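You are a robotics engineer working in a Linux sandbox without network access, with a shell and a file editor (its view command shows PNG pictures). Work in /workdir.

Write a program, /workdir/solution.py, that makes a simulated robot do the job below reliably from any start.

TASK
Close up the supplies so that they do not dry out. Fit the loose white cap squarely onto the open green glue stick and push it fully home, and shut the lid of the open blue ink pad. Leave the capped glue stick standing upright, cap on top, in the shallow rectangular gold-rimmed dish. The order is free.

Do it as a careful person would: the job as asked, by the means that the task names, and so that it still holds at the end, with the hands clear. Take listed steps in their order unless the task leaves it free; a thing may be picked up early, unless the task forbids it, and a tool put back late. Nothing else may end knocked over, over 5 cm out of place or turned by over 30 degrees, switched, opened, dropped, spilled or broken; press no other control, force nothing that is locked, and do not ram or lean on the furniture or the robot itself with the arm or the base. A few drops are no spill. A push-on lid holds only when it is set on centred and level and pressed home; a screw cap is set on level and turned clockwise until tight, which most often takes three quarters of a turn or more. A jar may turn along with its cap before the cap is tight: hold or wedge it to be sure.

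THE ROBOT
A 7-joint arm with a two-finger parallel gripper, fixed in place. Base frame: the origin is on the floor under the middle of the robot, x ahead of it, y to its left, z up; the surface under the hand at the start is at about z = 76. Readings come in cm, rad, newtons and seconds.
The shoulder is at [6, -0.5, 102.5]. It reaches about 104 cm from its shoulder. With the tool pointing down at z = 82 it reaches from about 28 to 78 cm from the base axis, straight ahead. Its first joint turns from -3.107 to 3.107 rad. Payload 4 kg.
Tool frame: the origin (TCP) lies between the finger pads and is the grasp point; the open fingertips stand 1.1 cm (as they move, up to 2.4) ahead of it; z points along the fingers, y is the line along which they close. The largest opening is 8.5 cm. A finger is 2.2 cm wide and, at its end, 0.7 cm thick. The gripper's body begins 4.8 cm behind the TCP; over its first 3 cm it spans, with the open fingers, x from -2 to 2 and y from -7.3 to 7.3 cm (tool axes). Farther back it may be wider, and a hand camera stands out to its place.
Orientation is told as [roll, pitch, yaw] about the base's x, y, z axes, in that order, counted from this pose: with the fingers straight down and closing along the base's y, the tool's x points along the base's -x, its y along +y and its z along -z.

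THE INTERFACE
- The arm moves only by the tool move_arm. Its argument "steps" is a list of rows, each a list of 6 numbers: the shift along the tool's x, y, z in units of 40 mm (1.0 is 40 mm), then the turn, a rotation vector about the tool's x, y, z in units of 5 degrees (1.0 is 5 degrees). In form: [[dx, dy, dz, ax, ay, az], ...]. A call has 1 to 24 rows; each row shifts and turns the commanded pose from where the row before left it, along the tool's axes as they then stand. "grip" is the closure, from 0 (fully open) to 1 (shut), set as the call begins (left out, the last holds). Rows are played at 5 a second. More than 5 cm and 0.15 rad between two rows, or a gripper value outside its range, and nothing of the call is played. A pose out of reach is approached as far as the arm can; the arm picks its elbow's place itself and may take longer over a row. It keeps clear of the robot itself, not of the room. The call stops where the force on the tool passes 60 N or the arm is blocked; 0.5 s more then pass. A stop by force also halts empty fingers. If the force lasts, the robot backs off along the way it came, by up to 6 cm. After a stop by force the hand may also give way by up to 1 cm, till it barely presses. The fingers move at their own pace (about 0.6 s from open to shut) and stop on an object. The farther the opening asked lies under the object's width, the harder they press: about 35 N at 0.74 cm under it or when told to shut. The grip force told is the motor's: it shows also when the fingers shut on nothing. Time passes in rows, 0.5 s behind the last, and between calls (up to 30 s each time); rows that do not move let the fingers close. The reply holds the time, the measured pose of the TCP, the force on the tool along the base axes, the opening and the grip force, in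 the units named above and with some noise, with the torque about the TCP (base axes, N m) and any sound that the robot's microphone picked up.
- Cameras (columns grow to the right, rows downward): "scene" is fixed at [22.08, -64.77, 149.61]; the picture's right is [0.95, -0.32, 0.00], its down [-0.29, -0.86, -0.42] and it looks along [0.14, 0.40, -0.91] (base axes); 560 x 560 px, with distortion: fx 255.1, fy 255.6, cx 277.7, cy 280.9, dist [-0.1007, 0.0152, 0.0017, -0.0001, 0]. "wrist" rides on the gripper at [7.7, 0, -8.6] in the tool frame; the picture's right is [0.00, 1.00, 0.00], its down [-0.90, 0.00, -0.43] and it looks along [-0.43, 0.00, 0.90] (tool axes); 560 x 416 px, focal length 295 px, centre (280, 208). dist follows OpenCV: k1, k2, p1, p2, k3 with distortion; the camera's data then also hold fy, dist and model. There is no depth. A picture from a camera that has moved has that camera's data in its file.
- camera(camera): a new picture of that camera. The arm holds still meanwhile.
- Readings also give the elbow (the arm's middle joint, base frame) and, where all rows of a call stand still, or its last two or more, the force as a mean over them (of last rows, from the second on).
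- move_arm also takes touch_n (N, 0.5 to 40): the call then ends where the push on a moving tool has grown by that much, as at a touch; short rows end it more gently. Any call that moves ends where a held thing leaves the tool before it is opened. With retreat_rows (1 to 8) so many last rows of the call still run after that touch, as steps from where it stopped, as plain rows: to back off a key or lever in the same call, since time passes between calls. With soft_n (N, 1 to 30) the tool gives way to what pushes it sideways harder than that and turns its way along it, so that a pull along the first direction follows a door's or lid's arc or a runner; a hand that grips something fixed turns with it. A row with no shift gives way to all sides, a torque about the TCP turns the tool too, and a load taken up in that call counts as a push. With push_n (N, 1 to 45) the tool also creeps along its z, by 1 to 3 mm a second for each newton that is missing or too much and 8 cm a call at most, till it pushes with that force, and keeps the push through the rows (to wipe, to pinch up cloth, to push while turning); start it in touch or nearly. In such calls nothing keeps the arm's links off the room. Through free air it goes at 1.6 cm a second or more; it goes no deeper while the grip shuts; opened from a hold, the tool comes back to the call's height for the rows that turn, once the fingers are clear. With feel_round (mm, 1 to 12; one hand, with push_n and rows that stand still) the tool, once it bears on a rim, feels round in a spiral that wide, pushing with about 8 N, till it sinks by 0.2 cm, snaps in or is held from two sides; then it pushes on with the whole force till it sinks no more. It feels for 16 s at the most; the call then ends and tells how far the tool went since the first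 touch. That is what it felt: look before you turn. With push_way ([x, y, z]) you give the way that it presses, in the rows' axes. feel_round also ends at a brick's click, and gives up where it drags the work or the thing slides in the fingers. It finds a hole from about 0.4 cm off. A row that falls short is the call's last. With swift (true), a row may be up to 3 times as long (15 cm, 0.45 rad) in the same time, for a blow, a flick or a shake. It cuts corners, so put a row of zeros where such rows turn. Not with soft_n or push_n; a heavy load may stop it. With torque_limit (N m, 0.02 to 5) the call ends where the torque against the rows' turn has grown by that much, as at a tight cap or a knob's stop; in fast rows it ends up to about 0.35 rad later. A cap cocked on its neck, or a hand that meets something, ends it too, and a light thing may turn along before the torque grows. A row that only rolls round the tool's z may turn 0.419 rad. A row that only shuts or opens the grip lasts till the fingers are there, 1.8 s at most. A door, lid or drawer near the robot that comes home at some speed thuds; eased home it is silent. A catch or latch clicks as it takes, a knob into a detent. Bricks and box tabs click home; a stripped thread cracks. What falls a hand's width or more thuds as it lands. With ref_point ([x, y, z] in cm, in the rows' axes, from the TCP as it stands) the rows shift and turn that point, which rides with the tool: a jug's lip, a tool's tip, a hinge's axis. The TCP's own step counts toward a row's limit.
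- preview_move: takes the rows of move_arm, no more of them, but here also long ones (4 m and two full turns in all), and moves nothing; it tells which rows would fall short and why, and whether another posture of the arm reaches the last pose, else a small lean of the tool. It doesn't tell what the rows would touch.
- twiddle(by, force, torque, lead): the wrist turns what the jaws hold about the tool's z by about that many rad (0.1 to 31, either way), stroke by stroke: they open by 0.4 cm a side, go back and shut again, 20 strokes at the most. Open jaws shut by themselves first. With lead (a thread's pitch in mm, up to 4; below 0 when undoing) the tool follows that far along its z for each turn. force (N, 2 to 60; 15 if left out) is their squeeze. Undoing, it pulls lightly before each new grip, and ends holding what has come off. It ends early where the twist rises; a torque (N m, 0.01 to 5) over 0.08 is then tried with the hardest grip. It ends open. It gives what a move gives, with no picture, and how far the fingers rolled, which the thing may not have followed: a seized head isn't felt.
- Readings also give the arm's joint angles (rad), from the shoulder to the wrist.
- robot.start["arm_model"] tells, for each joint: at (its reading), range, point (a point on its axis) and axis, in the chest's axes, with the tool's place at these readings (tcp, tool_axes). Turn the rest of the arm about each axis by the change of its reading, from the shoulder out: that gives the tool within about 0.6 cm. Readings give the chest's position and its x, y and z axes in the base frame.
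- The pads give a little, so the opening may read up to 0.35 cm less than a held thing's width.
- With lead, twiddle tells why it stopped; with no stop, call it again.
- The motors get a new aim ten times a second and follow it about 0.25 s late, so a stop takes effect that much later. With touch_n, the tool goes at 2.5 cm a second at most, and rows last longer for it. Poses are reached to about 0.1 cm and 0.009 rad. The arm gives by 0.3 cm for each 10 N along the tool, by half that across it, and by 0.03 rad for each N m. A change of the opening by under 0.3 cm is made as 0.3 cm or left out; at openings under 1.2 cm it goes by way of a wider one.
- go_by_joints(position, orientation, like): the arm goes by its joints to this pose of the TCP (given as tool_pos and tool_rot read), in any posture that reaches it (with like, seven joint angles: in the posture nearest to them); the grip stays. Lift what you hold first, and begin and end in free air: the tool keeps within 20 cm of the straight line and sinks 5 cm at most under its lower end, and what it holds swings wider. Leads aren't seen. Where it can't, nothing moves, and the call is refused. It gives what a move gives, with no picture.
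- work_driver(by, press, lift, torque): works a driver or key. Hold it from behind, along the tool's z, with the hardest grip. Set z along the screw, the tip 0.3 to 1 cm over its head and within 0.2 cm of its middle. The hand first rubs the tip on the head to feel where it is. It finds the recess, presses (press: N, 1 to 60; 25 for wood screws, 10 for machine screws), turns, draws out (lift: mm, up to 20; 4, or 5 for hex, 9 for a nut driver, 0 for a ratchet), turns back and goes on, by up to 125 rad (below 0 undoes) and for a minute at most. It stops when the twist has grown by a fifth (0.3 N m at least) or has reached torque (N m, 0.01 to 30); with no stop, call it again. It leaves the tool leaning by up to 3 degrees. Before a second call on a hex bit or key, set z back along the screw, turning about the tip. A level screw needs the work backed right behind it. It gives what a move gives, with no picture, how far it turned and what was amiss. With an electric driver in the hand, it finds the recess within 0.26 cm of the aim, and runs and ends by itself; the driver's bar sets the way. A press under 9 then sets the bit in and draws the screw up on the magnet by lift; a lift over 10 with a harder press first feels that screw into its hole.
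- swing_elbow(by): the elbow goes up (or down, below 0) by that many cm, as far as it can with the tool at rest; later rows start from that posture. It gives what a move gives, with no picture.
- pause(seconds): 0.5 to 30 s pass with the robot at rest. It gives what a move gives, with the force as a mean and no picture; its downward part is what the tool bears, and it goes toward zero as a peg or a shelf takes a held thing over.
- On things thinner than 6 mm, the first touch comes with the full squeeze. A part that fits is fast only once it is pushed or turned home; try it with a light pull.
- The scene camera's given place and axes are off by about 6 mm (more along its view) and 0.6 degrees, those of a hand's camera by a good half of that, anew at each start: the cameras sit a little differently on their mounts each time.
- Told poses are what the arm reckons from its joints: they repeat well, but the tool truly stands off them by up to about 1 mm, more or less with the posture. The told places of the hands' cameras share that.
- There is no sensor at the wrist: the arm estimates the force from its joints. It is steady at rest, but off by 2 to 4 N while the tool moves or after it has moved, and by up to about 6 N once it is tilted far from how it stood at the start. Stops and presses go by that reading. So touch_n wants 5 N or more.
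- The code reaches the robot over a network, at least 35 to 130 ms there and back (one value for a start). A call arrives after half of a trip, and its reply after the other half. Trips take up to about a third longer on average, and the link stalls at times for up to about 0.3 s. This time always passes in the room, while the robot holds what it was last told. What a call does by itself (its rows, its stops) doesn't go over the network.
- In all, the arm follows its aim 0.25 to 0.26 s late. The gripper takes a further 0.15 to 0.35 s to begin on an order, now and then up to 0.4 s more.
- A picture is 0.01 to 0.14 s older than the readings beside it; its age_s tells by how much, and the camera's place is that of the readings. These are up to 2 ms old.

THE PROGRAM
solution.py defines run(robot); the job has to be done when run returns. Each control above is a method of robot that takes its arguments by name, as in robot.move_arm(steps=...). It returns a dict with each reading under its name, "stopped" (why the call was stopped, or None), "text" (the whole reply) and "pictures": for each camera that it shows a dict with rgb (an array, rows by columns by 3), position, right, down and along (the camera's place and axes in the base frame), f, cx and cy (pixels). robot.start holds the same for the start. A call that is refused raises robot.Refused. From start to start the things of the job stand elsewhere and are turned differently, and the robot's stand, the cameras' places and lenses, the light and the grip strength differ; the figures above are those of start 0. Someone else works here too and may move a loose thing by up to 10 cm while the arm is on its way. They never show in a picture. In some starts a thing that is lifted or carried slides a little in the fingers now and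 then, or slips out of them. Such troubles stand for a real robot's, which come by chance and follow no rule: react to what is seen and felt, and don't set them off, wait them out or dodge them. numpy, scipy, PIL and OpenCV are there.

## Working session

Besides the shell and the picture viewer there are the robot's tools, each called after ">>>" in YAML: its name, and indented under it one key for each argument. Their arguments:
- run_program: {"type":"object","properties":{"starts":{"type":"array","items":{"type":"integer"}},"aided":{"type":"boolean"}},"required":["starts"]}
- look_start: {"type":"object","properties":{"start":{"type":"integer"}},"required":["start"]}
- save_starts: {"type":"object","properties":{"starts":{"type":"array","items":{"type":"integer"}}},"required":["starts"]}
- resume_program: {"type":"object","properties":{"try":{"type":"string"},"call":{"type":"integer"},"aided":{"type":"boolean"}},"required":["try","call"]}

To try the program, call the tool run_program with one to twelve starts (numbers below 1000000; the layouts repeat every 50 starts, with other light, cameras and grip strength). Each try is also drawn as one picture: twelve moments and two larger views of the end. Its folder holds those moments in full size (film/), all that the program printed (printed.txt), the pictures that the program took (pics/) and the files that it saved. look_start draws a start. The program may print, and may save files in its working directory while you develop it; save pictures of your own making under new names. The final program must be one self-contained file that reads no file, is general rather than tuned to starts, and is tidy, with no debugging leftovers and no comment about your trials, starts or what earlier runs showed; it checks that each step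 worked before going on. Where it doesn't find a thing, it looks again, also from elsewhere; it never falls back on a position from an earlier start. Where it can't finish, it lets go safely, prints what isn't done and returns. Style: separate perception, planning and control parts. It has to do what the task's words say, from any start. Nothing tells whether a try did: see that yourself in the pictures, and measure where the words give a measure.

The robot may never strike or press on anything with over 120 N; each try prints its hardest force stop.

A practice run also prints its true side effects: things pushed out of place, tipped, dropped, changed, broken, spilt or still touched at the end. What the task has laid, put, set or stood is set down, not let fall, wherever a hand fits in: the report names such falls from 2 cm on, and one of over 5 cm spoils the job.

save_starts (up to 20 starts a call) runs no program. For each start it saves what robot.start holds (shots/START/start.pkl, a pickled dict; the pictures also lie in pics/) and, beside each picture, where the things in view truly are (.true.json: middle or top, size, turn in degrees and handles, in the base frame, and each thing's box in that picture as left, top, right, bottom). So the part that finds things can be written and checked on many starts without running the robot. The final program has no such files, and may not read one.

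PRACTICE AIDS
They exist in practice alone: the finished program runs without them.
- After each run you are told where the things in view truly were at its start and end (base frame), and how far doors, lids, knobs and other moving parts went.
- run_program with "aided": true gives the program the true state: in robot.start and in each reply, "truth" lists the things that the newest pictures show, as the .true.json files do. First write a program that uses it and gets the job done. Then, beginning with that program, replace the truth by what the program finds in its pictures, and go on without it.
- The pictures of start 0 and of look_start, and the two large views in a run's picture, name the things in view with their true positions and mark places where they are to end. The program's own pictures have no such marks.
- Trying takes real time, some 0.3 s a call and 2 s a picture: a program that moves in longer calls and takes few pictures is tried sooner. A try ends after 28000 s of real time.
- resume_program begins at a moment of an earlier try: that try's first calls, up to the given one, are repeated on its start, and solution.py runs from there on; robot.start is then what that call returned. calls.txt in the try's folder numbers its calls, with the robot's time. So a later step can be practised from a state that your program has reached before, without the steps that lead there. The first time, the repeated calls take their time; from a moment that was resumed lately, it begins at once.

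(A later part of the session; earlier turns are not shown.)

```bash
cd /workdir; cat src/a_geometry.py src/b_perception.py
```

```text
"""Shut the ink pad, cap the glue stick and stand it in the dish.

Lengths are in cm, angles in rad and forces in N. The file has five parts: geometry, the shapes
of the things, perception (all by the wrist camera), planning, and control.
"""
import collections
import itertools

import cv2
import numpy as np
from scipy.optimize import least_squares
from scipy.spatial.transform import Rotation

# ------------------------------------------------------------------------------------------------
# Geometry
# ------------------------------------------------------------------------------------------------

UP = np.array([0.0, 0.0, 1.0])
FLAT = np.array([1.0, 1.0, 0.0])
DEG = np.pi / 180
TABLE_Z = 76.0

Pose = collections.namedtuple("Pose", "point axes")
Part = collections.namedtuple("Part", "points colour")  # a convex body; a shape is a list of parts


def turn(vector):
    return Rotation.from_rotvec(vector).as_matrix()


def rotation_between(start, end):
    """The rotation vector, in the start's axes, that leads to the end's axes."""
    return Rotation.from_matrix(start.axes.T @ end.axes).as_rotvec()


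def compose(outer, inner):
    return Pose(outer.point + outer.axes @ inner.point, outer.axes @ inner.axes)


def inverse(pose):
    return Pose(-pose.axes.T @ pose.point, pose.axes.T)


def direction(angle):
    return np.array([np.cos(angle), np.sin(angle), 0.0])


def angle_of(vector):
    return np.arctan2(vector[1], vector[0])


def wrap(angle):
    return (angle + np.pi) % (2 * np.pi) - np.pi


def apart(first, second):
    """The distance as seen from above."""
    return np.linalg.norm((first - second)[..., :2], axis=-1)


def ramp(value, low, high):
    return np.clip((value - low) / (high - low), 0.0, 1.0)


def grid(*ranges):
    return np.array(list(itertools.product(*ranges)), float)


def oblong(length, width, corner):
    """Points round a rectangle with rounded corners that is centred on the origin."""
    angles = np.linspace(0.0, np.pi / 2, 9)
    quarter = np.column_stack([length / 2 - corner * (1 - np.cos(angles)),
                               width / 2 - corner * (1 - np.sin(angles))])
    return np.vstack([quarter * signs for signs in ((1, 1), (-1, 1), (-1, -1), (1, -1))])


def prism(outline, low, high, colour=None):
    return Part(np.array([[x, y, z] for z in (low, high) for x, y in outline]), colour)


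def rod(radius, low, high, colour=None):
    return prism(oblong(2 * radius, 2 * radius, radius), low, high, colour)


def block(xs, ys, zs, colour=None):
    return Part(grid(xs, ys, zs), colour)


def moved(shape, pose):
    return [Part(pose.point + part.points @ pose.axes.T, part.colour) for part in shape]


def corners(shape):
    return np.vstack([part.points for part in shape])


def middle(shape, pose):
    points = corners(shape)
    return pose.point + pose.axes @ (points.min(axis=0) + points.max(axis=0)) / 2


# ------------------------------------------------------------------------------------------------
# Shapes. A thing's origin is the middle of its underside as it stands, with z upward.
# ------------------------------------------------------------------------------------------------

CAP_LENGTH = 2.7
CAP_SEAT = 6.65  # height of the cap's mouth on the stick when it is home
GLUE_TOP = 8.3
CAP = [Part(corners([rod(1.29, 0.0, 2.48), rod(1.09, 2.48, CAP_LENGTH)]), "white")]
BARREL = [rod(1.22, 0.0, 0.95, "white"), rod(1.25, 0.95, CAP_SEAT, "green")]
OPEN_STICK = BARREL + [rod(1.03, CAP_SEAT, 7.7, "white"), rod(0.9, 7.7, GLUE_TOP, "white")]
CAPPED_STICK = BARREL + moved(CAP, Pose(CAP_SEAT * UP, np.eye(3)))

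# The pad's hinge runs along its x, and the lid comes down toward its +y.
HINGE = np.array([0.0, -3.8, 1.0])
LID_ANGLE = 110 * DEG
LID_THICKNESS = 0.85
LID = [block((-5.2, 5.2), (0.1, 7.5), (0.0, LID_THICKNESS), "black")]
OPEN_PAD = [block((-5.0, 5.0), (-3.5, 3.5), (0.0, 1.0), "black"),
            block((-4.5, 4.5), (-3.0, 3.0), (1.2, 1.3), "blue"),
            *moved(LID, Pose(HINGE, turn([LID_ANGLE, 0.0, 0.0])))]
SHUT_PAD = [block((-5.15, 5.15), (-3.7, 3.7), (1.8, 1.85), "white")]

DISH = [prism(oblong(15.7, 11.1, 1.9), 1.9, 2.0, "white")]
DISH_FLOOR = 0.6
DISH_ROOM = np.array([5.8, 3.5])  # how far from the dish's middle the stick stands flat


def finger_reach(width):
    """How far the fingertips stand ahead of the TCP; they swing forward as they close."""
    return 1.1 + 0.95 * (np.sqrt(5.7 ** 2 - (width / 2 - 0.52) ** 2) - 4.3)


def hand_shape(width):
    """The gripper in the tool frame: exact finger pads, and rough colourless hulls of the rest."""
    tip, gap = finger_reach(width), width / 2
    pad = [(x, y, tip - 3.68 + max(z, 0.0))
           for x, z in oblong(2.2, 7.36, 0.5) for y in (gap, gap + 0.65)]
    back = [(1.1, gap + 0.75, tip - 0.4), (0.6, gap + 1.5, tip - 0.6), (1.9, gap + 1.9, tip - 4.2),
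            (-1.2, gap + 0.2, tip - 3.68), (-1.2, gap, tip - 5.0), (1.9, gap + 1.0, tip - 6.0)]
    links = [(x, y, z) for x in (-2.0, 2.0) for y, z in
             ((gap + 0.5, tip - 4.2), (gap + 3.3, tip - 5.0), (0.9, -7.0), (7.5, -7.0))]
    fingers = [Part(np.array(points) * [1, side, 1], colour) for side in (-1, 1)
               for points, colour in ((pad, "black"), (back, None), (links, None))]
    return fingers + [block((-2.2, 2.2), (-4.5, 4.5), (-8.0, -5.4))]


# ------------------------------------------------------------------------------------------------
# Perception
# ------------------------------------------------------------------------------------------------

Model = collections.namedtuple("Model", "shape key rests")  # key: the colour that marks it out


class Thing(collections.namedtuple("Thing", "shape pose quality")):
    """A shape as it was seen. The quality runs from 0 to 1."""

    @property
    def middle(self):
        return middle(self.shape, self.pose)

    @property
    def axis(self):
        return self.pose.axes[:, 2]

    @property
    def upright(self):
        return self.axis[2] > 0.9

    @property
    def parts(self):
        return moved(self.shape, self.pose)


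def rests(count, lean=0.0, height=0.0, span=2 * np.pi):
    """Ways in which a shape may rest on a level surface, spread over its turns about z."""
    return [Pose(height * UP, turn(yaw * UP) @ turn([0.0, lean, 0.0]))
            for yaw in np.arange(count) * span / count]


MODELS = {
    "stick": [Model(shape, "green", ways) for shape in (OPEN_STICK, CAPPED_STICK)
              for ways in (rests(1), rests(20, np.pi / 2, 1.27))],
    "cap": [Model(CAP, "white", ways) for ways in (rests(1), rests(6, np.pi / 2, 1.29, np.pi))],
    "pad": [Model(OPEN_PAD, "blue", rests(16))],
    "dish": [Model(DISH, "white", rests(10, span=np.pi))],
}
LEAST_QUALITY = {"stick": 0.36, "cap": 0.45, "pad": 0.33, "dish": 0.47}


def smoothed(picture, blur):
    return cv2.GaussianBlur(picture["rgb"].astype(np.float32), (0, 0), blur) + 4


def chroma(image):
    return np.log(image[..., 0] / image[..., 1]), np.log(image[..., 2] / image[..., 1])


def wood_colour(pictures):
    """The table's colour as this camera renders it; the floor is wooden too, but darker."""
    pixels = np.vstack([smoothed(picture, 2.0)[::4, ::4].reshape(-1, 3) for picture in pictures])
    red, blue = chroma(pixels)
    wood = pixels[(red > 0.0) & (red < 0.5) & (blue > -0.7) & (blue < -0.12)]
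    return np.median(wood[wood[:, 1] > 0.85 * np.percentile(wood[:, 1], 80)], axis=0)


def colour_maps(image):
    """How much each pixel is of each colour, for an image that is divided by the wood's colour."""
    red, blue = chroma(image)
    light = np.log(image.mean(axis=2))
    pale = 3.09 * blue - 2.28 * red  # 0 on wood and 1 on white
    green = -0.805 * red - 0.594 * blue  # across that line
    return {
        "white": ramp(pale, 0.15, 0.45) * ramp(pale, 2.0, 1.5) * ramp(abs(green), 0.14, 0.07)
        * ramp(light, -0.9, -0.55),
        "green": ramp(red, -0.10, -0.22) * ramp(green, 0.05, 0.13) * ramp(light, -1.4, -1.1),
        "blue": ramp(blue, 0.5, 0.7) * ramp(red, -0.15, -0.3),
        "black": ramp(light, -0.55, -0.85) * ramp(blue, 0.7, 0.5),
        "wood": ramp(np.hypot(red, blue), 0.13, 0.08) * ramp(light, -0.8, -0.6),
    }


def sample(image, pixels, method=cv2.INTER_LINEAR):
    """The image's values at a list or a table of pixels; zero outside it."""
    table = np.float32(pixels if pixels.ndim == 3 else pixels[None])
    values = cv2.remap(image, table[..., 0], table[..., 1], method)
    return values if pixels.ndim == 3 else values[0]


class View:
    """A picture with its camera's pose. What the parts in `cover` hide is left out."""

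    def __init__(self, picture, camera, wood, cover=()):
        self.camera = camera
        self.focal = picture["f"]
        self.centre = np.array([picture["cx"], picture["cy"]]) - 0.5
        image = np.float32(smoothed(picture, 0.7) / wood)
        self.size = image.shape[:2]
        self.visible = np.float32(self.paint(cover)[0] < 0)
        self.colours = {name: share * self.visible for name, share in colour_maps(image).items()}
        self.pyramids = {name: [share] for name, share in self.colours.items()}
        for levels in self.pyramids.values():
            for _ in range(3):
                levels.append(cv2.pyrDown(levels[-1]))
        red, green, blue = cv2.split(image)
        self.tones = cv2.merge([(red + green + blue) / 3, 2 * (red - green), 2 * (blue - green)])

    def project(self, points):
        local = (points - self.camera.point) @ self.camera.axes
        return self.centre + self.focal * local[..., :2] / np.maximum(local[..., 2:], 0.5)

    def on_level(self, pixels, z):
        """Where the rays of these pixels come down to the height z."""
        axes, origin = self.camera.axes, self.camera.point
        rays = (pixels - self.centre) / self.focal @ axes[:, :2].T + axes[:, 2]
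        return origin + rays * (z - origin[2]) / np.minimum(rays[..., 2:], -0.05)

    def share(self, colour, points):
        """How much of a colour the picture shows at these points."""
        return sample(self.colours[colour], self.project(points)).mean()

    def paint(self, parts, origin=(0, 0), size=None, scale=1):
        """The number of the part that each pixel would show (else -1), and each part's outline."""
        owner = np.full(size or self.size, -1, np.int16)
        outlines = {}
        distances = [np.linalg.norm(part.points.mean(axis=0) - self.camera.point) for part in parts]
        for index in np.argsort(distances)[::-1]:
            pixels = self.project(parts[index].points) / scale - origin
            outlines[index] = cv2.convexHull(np.float32(pixels), returnPoints=False).ravel()
            polygon = np.int32(np.round(16 * pixels[outlines[index]]))
            cv2.fillConvexPoly(owner, polygon, int(index), shift=4)
        return owner, outlines


def outline_points(view, parts):
    """Points on the visible outlines of the coloured parts, and their normals in the picture."""
    owner, outlines = view.paint(parts)
    colourless = [index for index, part in enumerate(parts) if part.colour is None]
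    points, normals = [], []
    for index in set(outlines) - set(colourless):
        ring = parts[index].points[outlines[index]]
        sides = np.linalg.norm(view.project(np.roll(ring, -1, axis=0)) - view.project(ring), axis=1)
        starts, length = np.cumsum(sides) - sides, max(sides.sum(), 4.0)
        marks = np.arange(0.0, length, max(2.0, length / 120))
        before, here, after = (
            np.column_stack([np.interp(marks + shift, starts, axis, period=length)
                             for axis in ring.T]) for shift in (-0.7, 0.0, 0.7))
        pixels = view.project(here)
        outward = (view.project(after) - view.project(before))[:, ::-1] * [1, -1]
        outward /= np.linalg.norm(outward, axis=1, keepdims=True) + 1e-9
        inner, outer = (sample(owner + 1, pixels + shift * outward, cv2.INTER_NEAREST) - 1
                        for shift in (-1, 2))
        seen = ((inner == index) & ~np.isin(outer, colourless)
                & (sample(view.visible, pixels + 2 * outward) > 0.99))
        points.append(here[seen])
        normals.append(outward[seen])
    return np.vstack(points), np.vstack(normals)


def nearest_edges(view, pixels, normals, reach):
    """How far along each normal the clearest edge lies, and how clear it is (0 to 1)."""
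    offsets = np.arange(-reach - 0.75, reach + 0.76, 0.25)
    across = pixels[:, None] + offsets[:, None] * normals[:, None]
    along = (normals[:, ::-1] * [1, -1])[:, None]
    profile = sum(sample(view.tones, across + shift * along) for shift in (-1.5, 0.0, 1.5)) / 3
    steps = np.linalg.norm(profile[:, 6:] - profile[:, :-6], axis=2)
    offsets = offsets[3:-3]
    best = np.argmax(steps * (1 - 0.3 * (offsets / reach) ** 2), axis=1)
    strength = steps[np.arange(len(best)), best] * (abs(offsets[best]) < reach)
    return offsets[best], ramp(strength, 0.04, 0.16)


def refine(view, shape, pose, spread, frame=np.eye(3), reaches=(5, 3, 2, 2)):
    """Draw a shape's outline onto the picture's edges, which are sought within `reaches` pixels.

    `spread` tells how unsure the pose is along and about the axes of `frame`; 0 holds it fixed.
    The result's quality is the share of the outline that lies on an edge.
    """
    free = np.flatnonzero(spread)

    def posed(values):
        change = np.zeros(6)
        change[free] = values * np.asarray(spread)[free]
        return Pose(pose.point + frame @ change[:3], turn(frame @ change[3:]) @ pose.axes)

    def misses(values):
        trial = posed(values)
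        return np.sum((view.project(trial.point + local @ trial.axes.T) - edges) * normals, axis=1)

    def cost(values):
        gaps = misses(values) / (0.3 * reach)
        return np.append(np.sign(gaps) * np.sqrt(weights * np.log1p(gaps ** 2)), 1.5 * values)

    best = np.zeros(len(free))
    for reach in reaches:
        now = posed(best)
        points, normals = outline_points(view, moved(shape, now))
        if len(points) < 10:
            return Thing(shape, now, 0.0)
        offsets, weights = nearest_edges(view, view.project(points), normals, reach)
        edges = view.project(points) + offsets[:, None] * normals
        local = (points - now.point) @ now.axes
        best = least_squares(cost, best, max_nfev=12).x
    return Thing(shape, posed(best), np.mean(weights * (abs(misses(best)) < 1.0)))


def match_colours(view, model, pose, leeway):
    """Slide a shape over its level, by up to `leeway`, to where the picture's colours fit best."""
    parts, centre = moved(model.shape, pose), middle(model.shape, pose)
    pixels = view.project(corners(parts))
    level = int(np.log2(np.clip(np.ptp(pixels, axis=0).min() / 20, 1, 8)))
    scale = 2 ** level
    extent = np.ptp(pixels, axis=0) / scale
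    if extent.max() > 200:
        return Thing(model.shape, pose, 0.0)
    window = int(np.ceil(leeway * view.focal / np.linalg.norm(centre - view.camera.point) / scale))
    rim = int(max(2, round(0.12 * extent.min())))
    origin = np.floor(pixels.min(axis=0) / scale).astype(int) - rim - 1
    size = np.ceil(extent).astype(int) + 2 * rim + 3
    owner, _ = view.paint(parts, origin, tuple(size[::-1]), scale)
    cut = np.float32([[1, 0, window - origin[0]], [0, 1, window - origin[1]]])
    colours = {part.colour for part in parts}
    scores = 0.0
    for colour in colours:
        inside = np.float32([part.colour == colour for part in parts] + [False])[owner]
        kernel = inside / max(inside.sum(), 40)
        if colour == model.key:
            brush = cv2.getStructuringElement(cv2.MORPH_ELLIPSE, (2 * rim + 1, 2 * rim + 1))
            around = cv2.dilate(inside, brush) - inside
            kernel = 2 * (kernel - around / max(around.sum(), 40))
        patch = cv2.warpAffine(view.pyramids[colour][level], cut, tuple(size + 2 * window))
        scores = scores + cv2.matchTemplate(patch, kernel, cv2.TM_CCORR) / (len(colours) + 1)
    _, score, _, place = cv2.minMaxLoc(scores)
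    found = view.on_level(view.project(centre) + (np.array(place) - window) * scale, centre[2])
    return Thing(model.shape, Pose(pose.point + found - centre, pose.axes), score)


def fit(view, model, pose, leeway):
    """Fit a model near a pose, first by its colours and then by its edges."""
    spread = [1.0, 1.0, 0.0, 0.0, 0.0, 0.2 if len(model.rests) > 1 else 0.0]
    rough = match_colours(view, model, pose, leeway)
    fine = refine(view, model.shape, rough.pose, spread, reaches=(8, 5, 3, 2, 2))
    return fine._replace(quality=fine.quality * match_colours(view, model, fine.pose, 0.05).quality)


def best_of(things):
    return max(things, key=lambda thing: thing.quality, default=None)


def search(view, model, floor, near, radius):
    """The likeliest few places of a model that rests on the level `floor`, within a circle."""
    extent = np.ptp(corners(model.shape), axis=0).max()
    cell = max(2.5, extent / 3)
    marked = np.argwhere(cv2.blur(view.colours[model.key], (5, 5))[::2, ::2] > 0.5)[:, ::-1] * 2.0
    spots = view.on_level(marked, floor + middle(model.shape, model.rests[0])[2])
    spots = spots[apart(spots, near) < radius]
    guesses = []
    for spot in np.unique(np.round(spots[:, :2] / cell), axis=0) * cell:
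        poses = [Pose(np.append(spot - middle(model.shape, rest)[:2], floor) + rest.point, rest.axes)
                 for rest in model.rests]
        guesses.append(best_of(match_colours(view, model, pose, 0.7 * cell) for pose in poses))
    found = []
    for guess in sorted(guesses, key=lambda guess: -guess.quality):
        distinct = all(apart(guess.middle, other.middle) > extent / 2 for other in found)
        if guess.quality > 0.25 and distinct and len(found) < 4:
            found.append(fit(view, model, guess.pose, 1.0))
    return found


def model_of(name, thing):
    """The model for the state in which a thing was seen."""
    return next(model for model in MODELS[name] if model.shape is thing.shape
                and abs(model.rests[0].axes[2, 2] - abs(thing.axis[2])) < 0.7)


def overlaps(view, thing, other):
    """Whether the middle of a thing lies within another thing's outline in the picture."""
    owner, _ = view.paint(other.parts)
    return sample(owner + 1, view.project(thing.middle[None]), cv2.INTER_NEAREST)[0] > 0


def find_mount(pictures, told, wood, width):
    """The camera's true pose in the tool frame, from where the finger pads show; else None."""
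    spread = [0.4, 0.4, 0.6, 0.001, 0.001, 0.005]
    hand = best_of(
        refine(view, hand_shape(width), Pose(depth * told.axes[:, 2], np.eye(3)), spread,
               told.axes, (24, 12, 6, 3, 2, 2))
        for view in (View(picture, told, wood) for picture in pictures)
        for depth in (0.0, -0.7, 0.7))
    return compose(inverse(hand.pose), told) if hand.quality > 0.7 else None


def fit_in_hand(view, tool, held):
    """A held thing as it now sits in the tool frame: it may have slid down or swung in the pads."""
    pose, across = compose(tool, held.pose), tool.axes[:, 1]
    frame = np.column_stack([np.cross(across, UP), across, UP])
    pivot = tool.point + 0.8 * tool.axes[:, 2]
    guesses = [Pose(pivot + swing @ (pose.point - pivot) - drop * UP, swing @ pose.axes)
               for drop in np.arange(0.0, 2.1, 0.5)
               for swing in (turn(lean * across) for lean in (0.0, -0.12, 0.12))]
    slid = best_of(refine(view, held.shape, guess, [0.6, 0.05, 0.6, 0.0, 0.1, 0.0], frame,
                          (8, 4, 2, 2)) for guess in guesses)
    same = refine(view, held.shape, pose, [0.05, 0.05, 0.05, 0.0, 0.01, 0.0], frame, (2, 2))
    if slid.quality > max(0.45, same.quality + 0.08):
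        return slid._replace(pose=compose(inverse(tool), slid.pose))
    return held._replace(quality=same.quality)


def stick_hangs_from(view, cap):
    """Whether the green barrel shows right under the mouth of a lifted cap."""
    facing = angle_of(view.camera.point - cap.point)
    band = [cap.point + 1.25 * direction(facing + side) - below * UP
            for side, below in grid(np.linspace(-0.6, 0.6, 7), (0.3, 0.45, 0.6))]
    return view.share("green", np.array(band)) > 0.5


def shut_pad(view, pad):
    """The pad if its lid's label lies flat over the base and no ink shows, else None."""
    top = fit(view, Model(SHUT_PAD, "white", rests(2)), pad.pose, 1.5)
    ink = top.pose.point + grid(np.linspace(-4, 4, 9), np.linspace(-3, 3, 7), [1.3]) @ top.pose.axes.T
    return top if view.share("white", ink) > 0.5 and view.share("blue", ink) < 0.2 else None


def places_in_dish(view, dish):
    """Places on the dish's floor, those first that are near its middle and clear of trinkets."""
    xs, ys = np.meshgrid(np.arange(-64, 65) / 10, np.arange(-42, 43) / 10)
    floor = dish.pose.point + np.dstack([xs, ys, np.full(xs.shape, DISH_FLOOR)]) @ dish.pose.axes.T
    light = sample(view.tones, view.project(floor))[..., 0] + 0.01
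    plain = cv2.resize(cv2.medianBlur(light[::4, ::4].copy(), 5), light.shape[::-1])
    marks = np.minimum(4 * abs(light / plain - 1), 1.5) ** 2
    cost = cv2.GaussianBlur(marks, (0, 0), 14) + 0.001 * (xs ** 2 + 2 * ys ** 2)
    inner = (abs(xs) < DISH_ROOM[0] - 1.5) & (abs(ys) < DISH_ROOM[1] - 1.4)
    places = []
    for place in floor[inner][np.argsort(cost[inner])]:
        if all(apart(place, other) > 1.5 for other in places):
            places.append(place)
    return places


def in_dish(point, dish):
    return np.all(abs((point - dish.pose.point) @ dish.pose.axes)[:2] < DISH_ROOM + 0.6)


class TableMap:
    """Where the table was bare when it was last seen."""
    CELL = 0.5
    CORNER = np.array([-30.0, -100.0])

    def __init__(self):
        xs, ys = np.meshgrid(np.arange(260), np.arange(400))
        self.points = np.dstack([self.CORNER + self.CELL * np.dstack([xs, ys]),
                                 np.full(xs.shape, TABLE_Z)])
        self.bare = np.zeros(xs.shape, np.float32)

    def update(self, view):
        pixels = view.project(self.points)
        seen = (sample(view.visible, pixels) > 0.99) & (apart(self.points, view.camera.point) < 35)
        self.bare[seen] = sample(view.colours["wood"], pixels)[seen]

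    def clutter(self, points):
        """The share of these points that are not over bare table."""
        return 1 - sample(self.bare, (points[:, :2] - self.CORNER) / self.CELL).mean()

    def free_places(self, anchors):
        """Bare places and the room round each. Lying between the anchors, they are on the table."""
        room = self.CELL * cv2.distanceTransform(
            np.uint8(cv2.medianBlur(self.bare, 3) > 0.5), cv2.DIST_L2, 3)
        between = np.zeros(room.shape, np.uint8)
        cells = np.int32((np.array(anchors)[:, :2] - self.CORNER) / self.CELL)
        cv2.fillConvexPoly(between, cv2.convexHull(cells), 1)
        free = ((between > 0) & (room > 2.5))[::4, ::4]
        return self.points[::4, ::4][free], room[::4, ::4][free]
```

```bash
cd /workdir; cat src/c_planning.py
```

```text
# ------------------------------------------------------------------------------------------------
# Planning
# ------------------------------------------------------------------------------------------------

SHOULDER = np.array([6.0, 0.0, 102.5])
UPPER_ARM, FOREARM, WRIST_TO_TCP = 42.1, 31.4, 31.0
FULL_WIDTH = 8.52
GRASP_WIDTH = 5.1
HELD_WIDTH = 2.6
TIP_GRASP = 1.6  # how far ahead of the TCP a low thing is held, so that the fingers clear the table
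ABOVE_TALL_THINGS = TABLE_Z + 10.3
ABOVE_CLUTTER = TABLE_Z + 6.0


class Aim(collections.namedtuple("Aim", "point heading tilt")):
    """A pose of the TCP with level jaws. The camera's side faces `heading`, and the fingers lean
    that way by `tilt` from straight down."""

    @property
    def axes(self):
        x = np.cos(self.tilt) * direction(self.heading) + np.sin(self.tilt) * UP
        z = np.sin(self.tilt) * direction(self.heading) - np.cos(self.tilt) * UP
        return np.column_stack([x, np.cross(z, x), z])

    def shifted(self, by):
        return self._replace(point=self.point + by)

    def raised(self, by):
        return self.shifted(by * UP)

    def backed(self, by):
        return self.shifted(-by * self.axes[:, 2])


# Where a held thing is to rest: the point under its middle, the hand's heading, and the angle by
# which the thing's axis leans from upright toward that heading.
Place = collections.namedtuple("Place", "point heading lean")


def bearing(point):
    return angle_of(point - SHOULDER)


def round_shoulder(angle, radius, z):
    return SHOULDER * FLAT + radius * direction(angle) + z * UP


def survey_ring(angles, radius, z, tilt):
    return [Aim(round_shoulder(angle * DEG, radius, z), angle * DEG, tilt * DEG) for angle in angles]


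FIRST_SURVEY = survey_ring((30, -10, -50), 42.0, 106.0, 30)
NEAR_SURVEY = (survey_ring((-35, 0, 35), 50.0, 106.0, 32) + survey_ring((60, 20, -20, -60), 36, 106, 15))
FAR_SURVEY = survey_ring((-45, -75, -10, 25, 60), 48.0, 108.0, 55)


def reachable(aim):
    """Whether the arm gets there with its elbow up and its joints off their ends."""
    fingers = aim.axes[:, 2]
    wrist = aim.point - WRIST_TO_TCP * fingers - SHOULDER
    span, out = np.linalg.norm(wrist), np.hypot(*wrist[:2])
    if not 27.0 < span < 72.3 or out < 15.0:
        return False
    rise = np.arctan2(wrist[2], out) + np.arccos(
        (UPPER_ARM ** 2 + span ** 2 - FOREARM ** 2) / (2 * UPPER_ARM * span))
    elbow = UPPER_ARM * (np.cos(rise) * direction(angle_of(wrist)) + np.sin(rise) * UP)
    return (wrist - elbow) @ fingers / FOREARM > np.cos(1.95)


def hand_boxes(width):
    """Boxes round the fingers, their links, the gripper's body and the camera, in the tool frame."""
    tip, gap = finger_reach(min(width, HELD_WIDTH)), width / 2
    return np.array([[(-1.1, -gap - 1.4, -2.0), (1.1, gap + 1.4, tip)],
                     [(-2.0, -gap - 3.3, -5.0), (2.0, gap + 3.3, -1.8)],
                     [(-2.0, -7.3, -8.0), (2.0, 7.3, -4.8)],
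                     [(-4.5, -4.5, -WRIST_TO_TCP), (4.5, 4.5, -7.8)],
                     [(2.0, -3.0, -19.0), (10.3, 3.0, -7.0)]])


def solid_points(things):
    """Points that fill the parts of these things, to keep the hand away from."""
    shares = np.linspace(0.0, 1.0, 7)[:, None, None]
    clouds = [np.array([[0.0, 0.0, 0.0]])]
    for part in itertools.chain.from_iterable(thing.parts for thing in things):
        points = part.points[::max(1, len(part.points) // 16)]
        first, second = np.triu_indices(len(points), 1)
        clouds.append((shares * points[first] + (1 - shares) * points[second]).reshape(-1, 3))
    return np.unique(np.round(np.vstack(clouds) / 0.3), axis=0) * 0.3


def clearance(aims, width, obstacles):
    """The least gap between the hand, at any of these aims, and the obstacle points."""
    boxes = hand_boxes(width)
    gaps = []
    for aim in aims:
        local = ((obstacles - aim.point) @ aim.axes)[:, None]
        outside = np.maximum(np.maximum(boxes[:, 0] - local, local - boxes[:, 1]), 0.0)
        gaps.append(np.linalg.norm(outside, axis=2).min())
    return min(gaps)


def ranked(options, width, obstacles):
    """Of (cost, aims, choice) options the choices that are in reach and clear, the best first."""
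    rated = []
    for cost, aims, choice in options:
        if all(reachable(aim) for aim in aims):
            gap = clearance(aims, width, obstacles)
            if gap > 0.4:
                rated.append((cost - min(gap, 2.5), choice))
    return [choice for _, choice in sorted(rated, key=lambda pair: pair[0])]


def headings_round(point, widest, step=15):
    """(cost, heading) pairs to either side of the arm's own direction toward a point."""
    return [(abs(swing) / 90, bearing(point) + swing * DEG)
            for swing in range(-widest, widest + 1, step)]


def lookouts(point, mount):
    """Aims that show the surroundings of a point from different sides, above the fingers."""
    sight = mount.axes @ [0.0, -np.sin(14 * DEG), np.cos(14 * DEG)]
    aims = []
    for tilt, swing in ((45, 0), (-10, 0), (35, 55), (-15, -60), (62, 0), (20, 0)):
        aim = Aim(point, bearing(point) + swing * DEG, tilt * DEG)
        aims.append(aim.shifted(-aim.axes @ (mount.point + 33.0 * sight)))
    return [aim for aim in aims if reachable(aim)]


def route(start, goal, height):
    """Aims that lead up to a height, round the shoulder at the smaller radius, and to the goal."""
    first, last = (np.array([bearing(aim.point), apart(aim.point, SHOULDER), max(aim.point[2], height),
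                             wrap(aim.heading - bearing(aim.point)), aim.tilt])
                   for aim in (start, goal))
    swing = abs(last[0] - first[0])
    inward = min(swing / (30 * DEG), 1.0) * max(max(first[1], last[1]) - max(min(first[1], last[1]), 60), 0)
    count = 2 + int(max(swing, abs(last[3] - first[3])) / (20 * DEG))
    aims = []
    for share in np.linspace(0.0, 1.0, count):
        angle, radius, z, twist, tilt = first + share * (last - first)
        radius -= min(inward * share * (1 - share), max(radius - 55.0, 0.0))
        aims.append(Aim(round_shoulder(angle, radius, z), angle + twist, tilt))
    return aims + [goal]


def grasp_option(cost, point, depth, heading, tilt, table):
    """An option of closing the fingers on a point, `depth` ahead of the TCP."""
    grasp = Aim(point, heading, tilt).backed(depth)
    if point[2] < TABLE_Z + 4.0:
        sides = np.array([-1.0, -0.7, 0.7, 1.0]) * (GRASP_WIDTH / 2 + 0.8)
        cost += 3 * table.clutter(grasp.point + grid((-1, 0, 1), sides, [2.0]) @ grasp.axes.T)
    return cost, [grasp, grasp.backed(4.0), grasp.backed(8.0), grasp.backed(8.0).raised(4.0)], grasp


def placing(held, place):
    """The aim at which a held thing rests at a place."""
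    aim = Aim(np.zeros(3), place.heading,
              wrap(np.arctan2(held.axis[0], -held.axis[2]) - place.lean))
    thing = held._replace(pose=compose(aim, held.pose))
    return aim.shifted(place.point - thing.middle * FLAT - corners(thing.parts)[:, 2].min() * UP)


def held_by(grasp, thing):
    """A thing in the tool frame once the fingers have closed and so centred it."""
    pose = compose(inverse(grasp), thing.pose)
    turned = np.cross(pose.axes[:, 2], pose.axes[:, 2] * [1, 0, 1])
    pose = Pose(pose.point * [1, 0, 1], turn(turned) @ pose.axes)
    return thing._replace(pose=pose)


def lean_of(grasp, thing):
    return np.arctan2(thing.axis @ direction(grasp.heading), thing.axis[2])


def cap_grasps(cap, stick, table, obstacles):
    """Grasps of the standing cap, as steep as will still reach the top of the stick."""
    top = stick.pose.point + (CAP_SEAT + 5.5) * UP
    tilts = [tilt * DEG for tilt in (0, 18, 35, 50)
             if reachable(Aim(top + direction(bearing(top)), bearing(top), tilt * DEG).backed(TIP_GRASP))]
    return ranked([grasp_option(cost + 4 * tilt, cap.middle, TIP_GRASP, heading, tilt, table)
                   for tilt in tilts for cost, heading in headings_round(cap.middle, 105)],
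                  GRASP_WIDTH, obstacles)


def seats(held, stick, obstacles):
    """Places for the held cap on the stick, best where nothing blocks the camera's view."""
    seat = stick.pose.point + CAP_SEAT * UP
    options = []
    for cost, heading in headings_round(seat, 105):
        place = Place(seat, heading, 0.0)
        aim = placing(held, place)
        sight = obstacles[obstacles[:, 2] > TABLE_Z + 3.0]
        blocked = np.any(apart(sight, seat + 3.0 * direction(heading)) < 2.2)
        options.append((cost + 2 * blocked, [aim, aim.raised(4.0)], place))
    return ranked(options, HELD_WIDTH + 1.5, obstacles)


def body_grasps(stick, dish, table, obstacles):
    """Grasps of the standing stick from the side, flat enough to reach out to the dish."""
    point = stick.pose.point + 5.4 * UP
    goal = dish.pose.point + 8.0 * UP
    tilts = [tilt * DEG for tilt in (60, 70)]
    beyond = [not reachable(Aim(goal, bearing(goal), tilt)) for tilt in tilts]
    return ranked([grasp_option(cost + 3 * tilt + 2 * far, point, 0.55, heading, tilt, table)
                   for tilt, far in zip(tilts, beyond) for cost, heading in headings_round(point, 105)],
                  GRASP_WIDTH, obstacles)


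def top_grasps(stick, table, obstacles):
    """Grasps of the standing stick by its cap, from above."""
    point = stick.pose.point + (CAP_SEAT + CAP_LENGTH / 2) * UP
    return ranked([grasp_option(cost + 4 * tilt * DEG, point, TIP_GRASP, heading, tilt * DEG, table)
                   for tilt in (0, 18, 35, 50) for cost, heading in headings_round(point, 105)],
                  GRASP_WIDTH, obstacles)


def righting_grasps(thing, table, obstacles):
    """(grasp, lean) pairs for a fallen thing. Where one turn of the hand can't stand it up, it is
    first laid down again where and how that is possible."""
    if thing.axis[2] < -0.9:
        ways = [(cost, heading, 60 * DEG, -np.pi / 2) for cost, heading in headings_round(thing.middle, 105)]
    else:
        top = angle_of(thing.axis)
        ways = [(0.1 * abs(tilt + 26), top, tilt * DEG, 0.0) for tilt in (-30, -24, -18)]
        for heading, lean in ((top, np.pi / 2), (top + np.pi, -np.pi / 2)):
            twist = abs(wrap(heading - bearing(thing.middle)))
            ways += [(6 + twist + tilt / 20, heading, tilt * DEG, lean) for tilt in (0, 20, 40, 55)]
    options = []
    for cost, heading, tilt, lean in ways:
        cost, aims, grasp = grasp_option(cost, thing.middle, TIP_GRASP, heading, tilt, table)
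        options.append((cost, aims, (grasp, lean)))
    return ranked(options, GRASP_WIDTH, obstacles)


def handy_places(held, lean, origin, table, anchors, obstacles):
    """Places on the bare table at an easy reach. A lying thing is laid across the arm's direction."""
    points, room = table.free_places(anchors)
    costs = abs(apart(points, SHOULDER) - 52) / 8 + apart(points, origin) / 15 - np.minimum(room, 7) / 2
    options = []
    for index in np.argsort(costs)[:12]:
        point = points[index]
        if apart(obstacles, point).min() > 6.0:
            for cost, heading in headings_round(point, 90, 180 if lean else 45):
                place = Place(point, heading, lean)
                aim = placing(held, place)
                options.append((costs[index] + cost, [aim, aim.backed(6.0), aim.raised(8.0)], place))
    return ranked(options, GRASP_WIDTH, obstacles)


def dish_places(held, points, obstacles):
    options = []
    for rank, point in enumerate(points):
        for cost, heading in headings_round(point, 30):
            place = Place(point, heading, 0.0)
            aim = placing(held, place)
            options.append((rank + cost, [aim, aim.raised(3.0)], place))
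    return ranked(options, GRASP_WIDTH, obstacles)


def lid_strokes(pad, obstacles):
    """Strokes in which the shut fingertips come down behind the lid and follow it over its hinge."""
    along, ahead = pad.pose.axes[:, 0], pad.pose.axes[:, 1]
    hinge = pad.pose.point + pad.pose.axes @ HINGE
    tips = grid((-1.1, 1.1), (-0.7, 0.7), [finger_reach(0.0)])

    def on_lid(hand, angle, gap):
        outward = np.cos(angle) * ahead + np.sin(angle) * UP
        normal = np.cos(angle) * UP - np.sin(angle) * ahead
        leading = min(tips @ hand.axes.T, key=lambda tip: tip @ normal)
        return hand.shifted(6.0 * outward + (LID_THICKNESS + gap) * normal - leading)

    options = []
    lid = solid_points([pad])
    for swing, tilt, side in grid(range(-135, 181, 45), (35, 15), (0.0, -2.5, 2.5)):
        hand = Aim(hinge + side * along, angle_of(ahead) + swing * DEG, tilt * DEG)
        behind = on_lid(hand, LID_ANGLE, 2.0)
        stroke = [behind.raised(6.0), behind]
        stroke += [on_lid(hand, angle, 0.05) for angle in np.linspace(LID_ANGLE, 0.0, 12)]
        twist = abs(wrap(hand.heading - bearing(hinge)))
        if clearance(stroke[:2], 0.0, lid) > 0.2:
            options.append((abs(swing) / 80 + twist ** 2 / 2 + abs(side) / 8 - tilt / 60, stroke, stroke))
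    return ranked(options, 0.0, obstacles)
```

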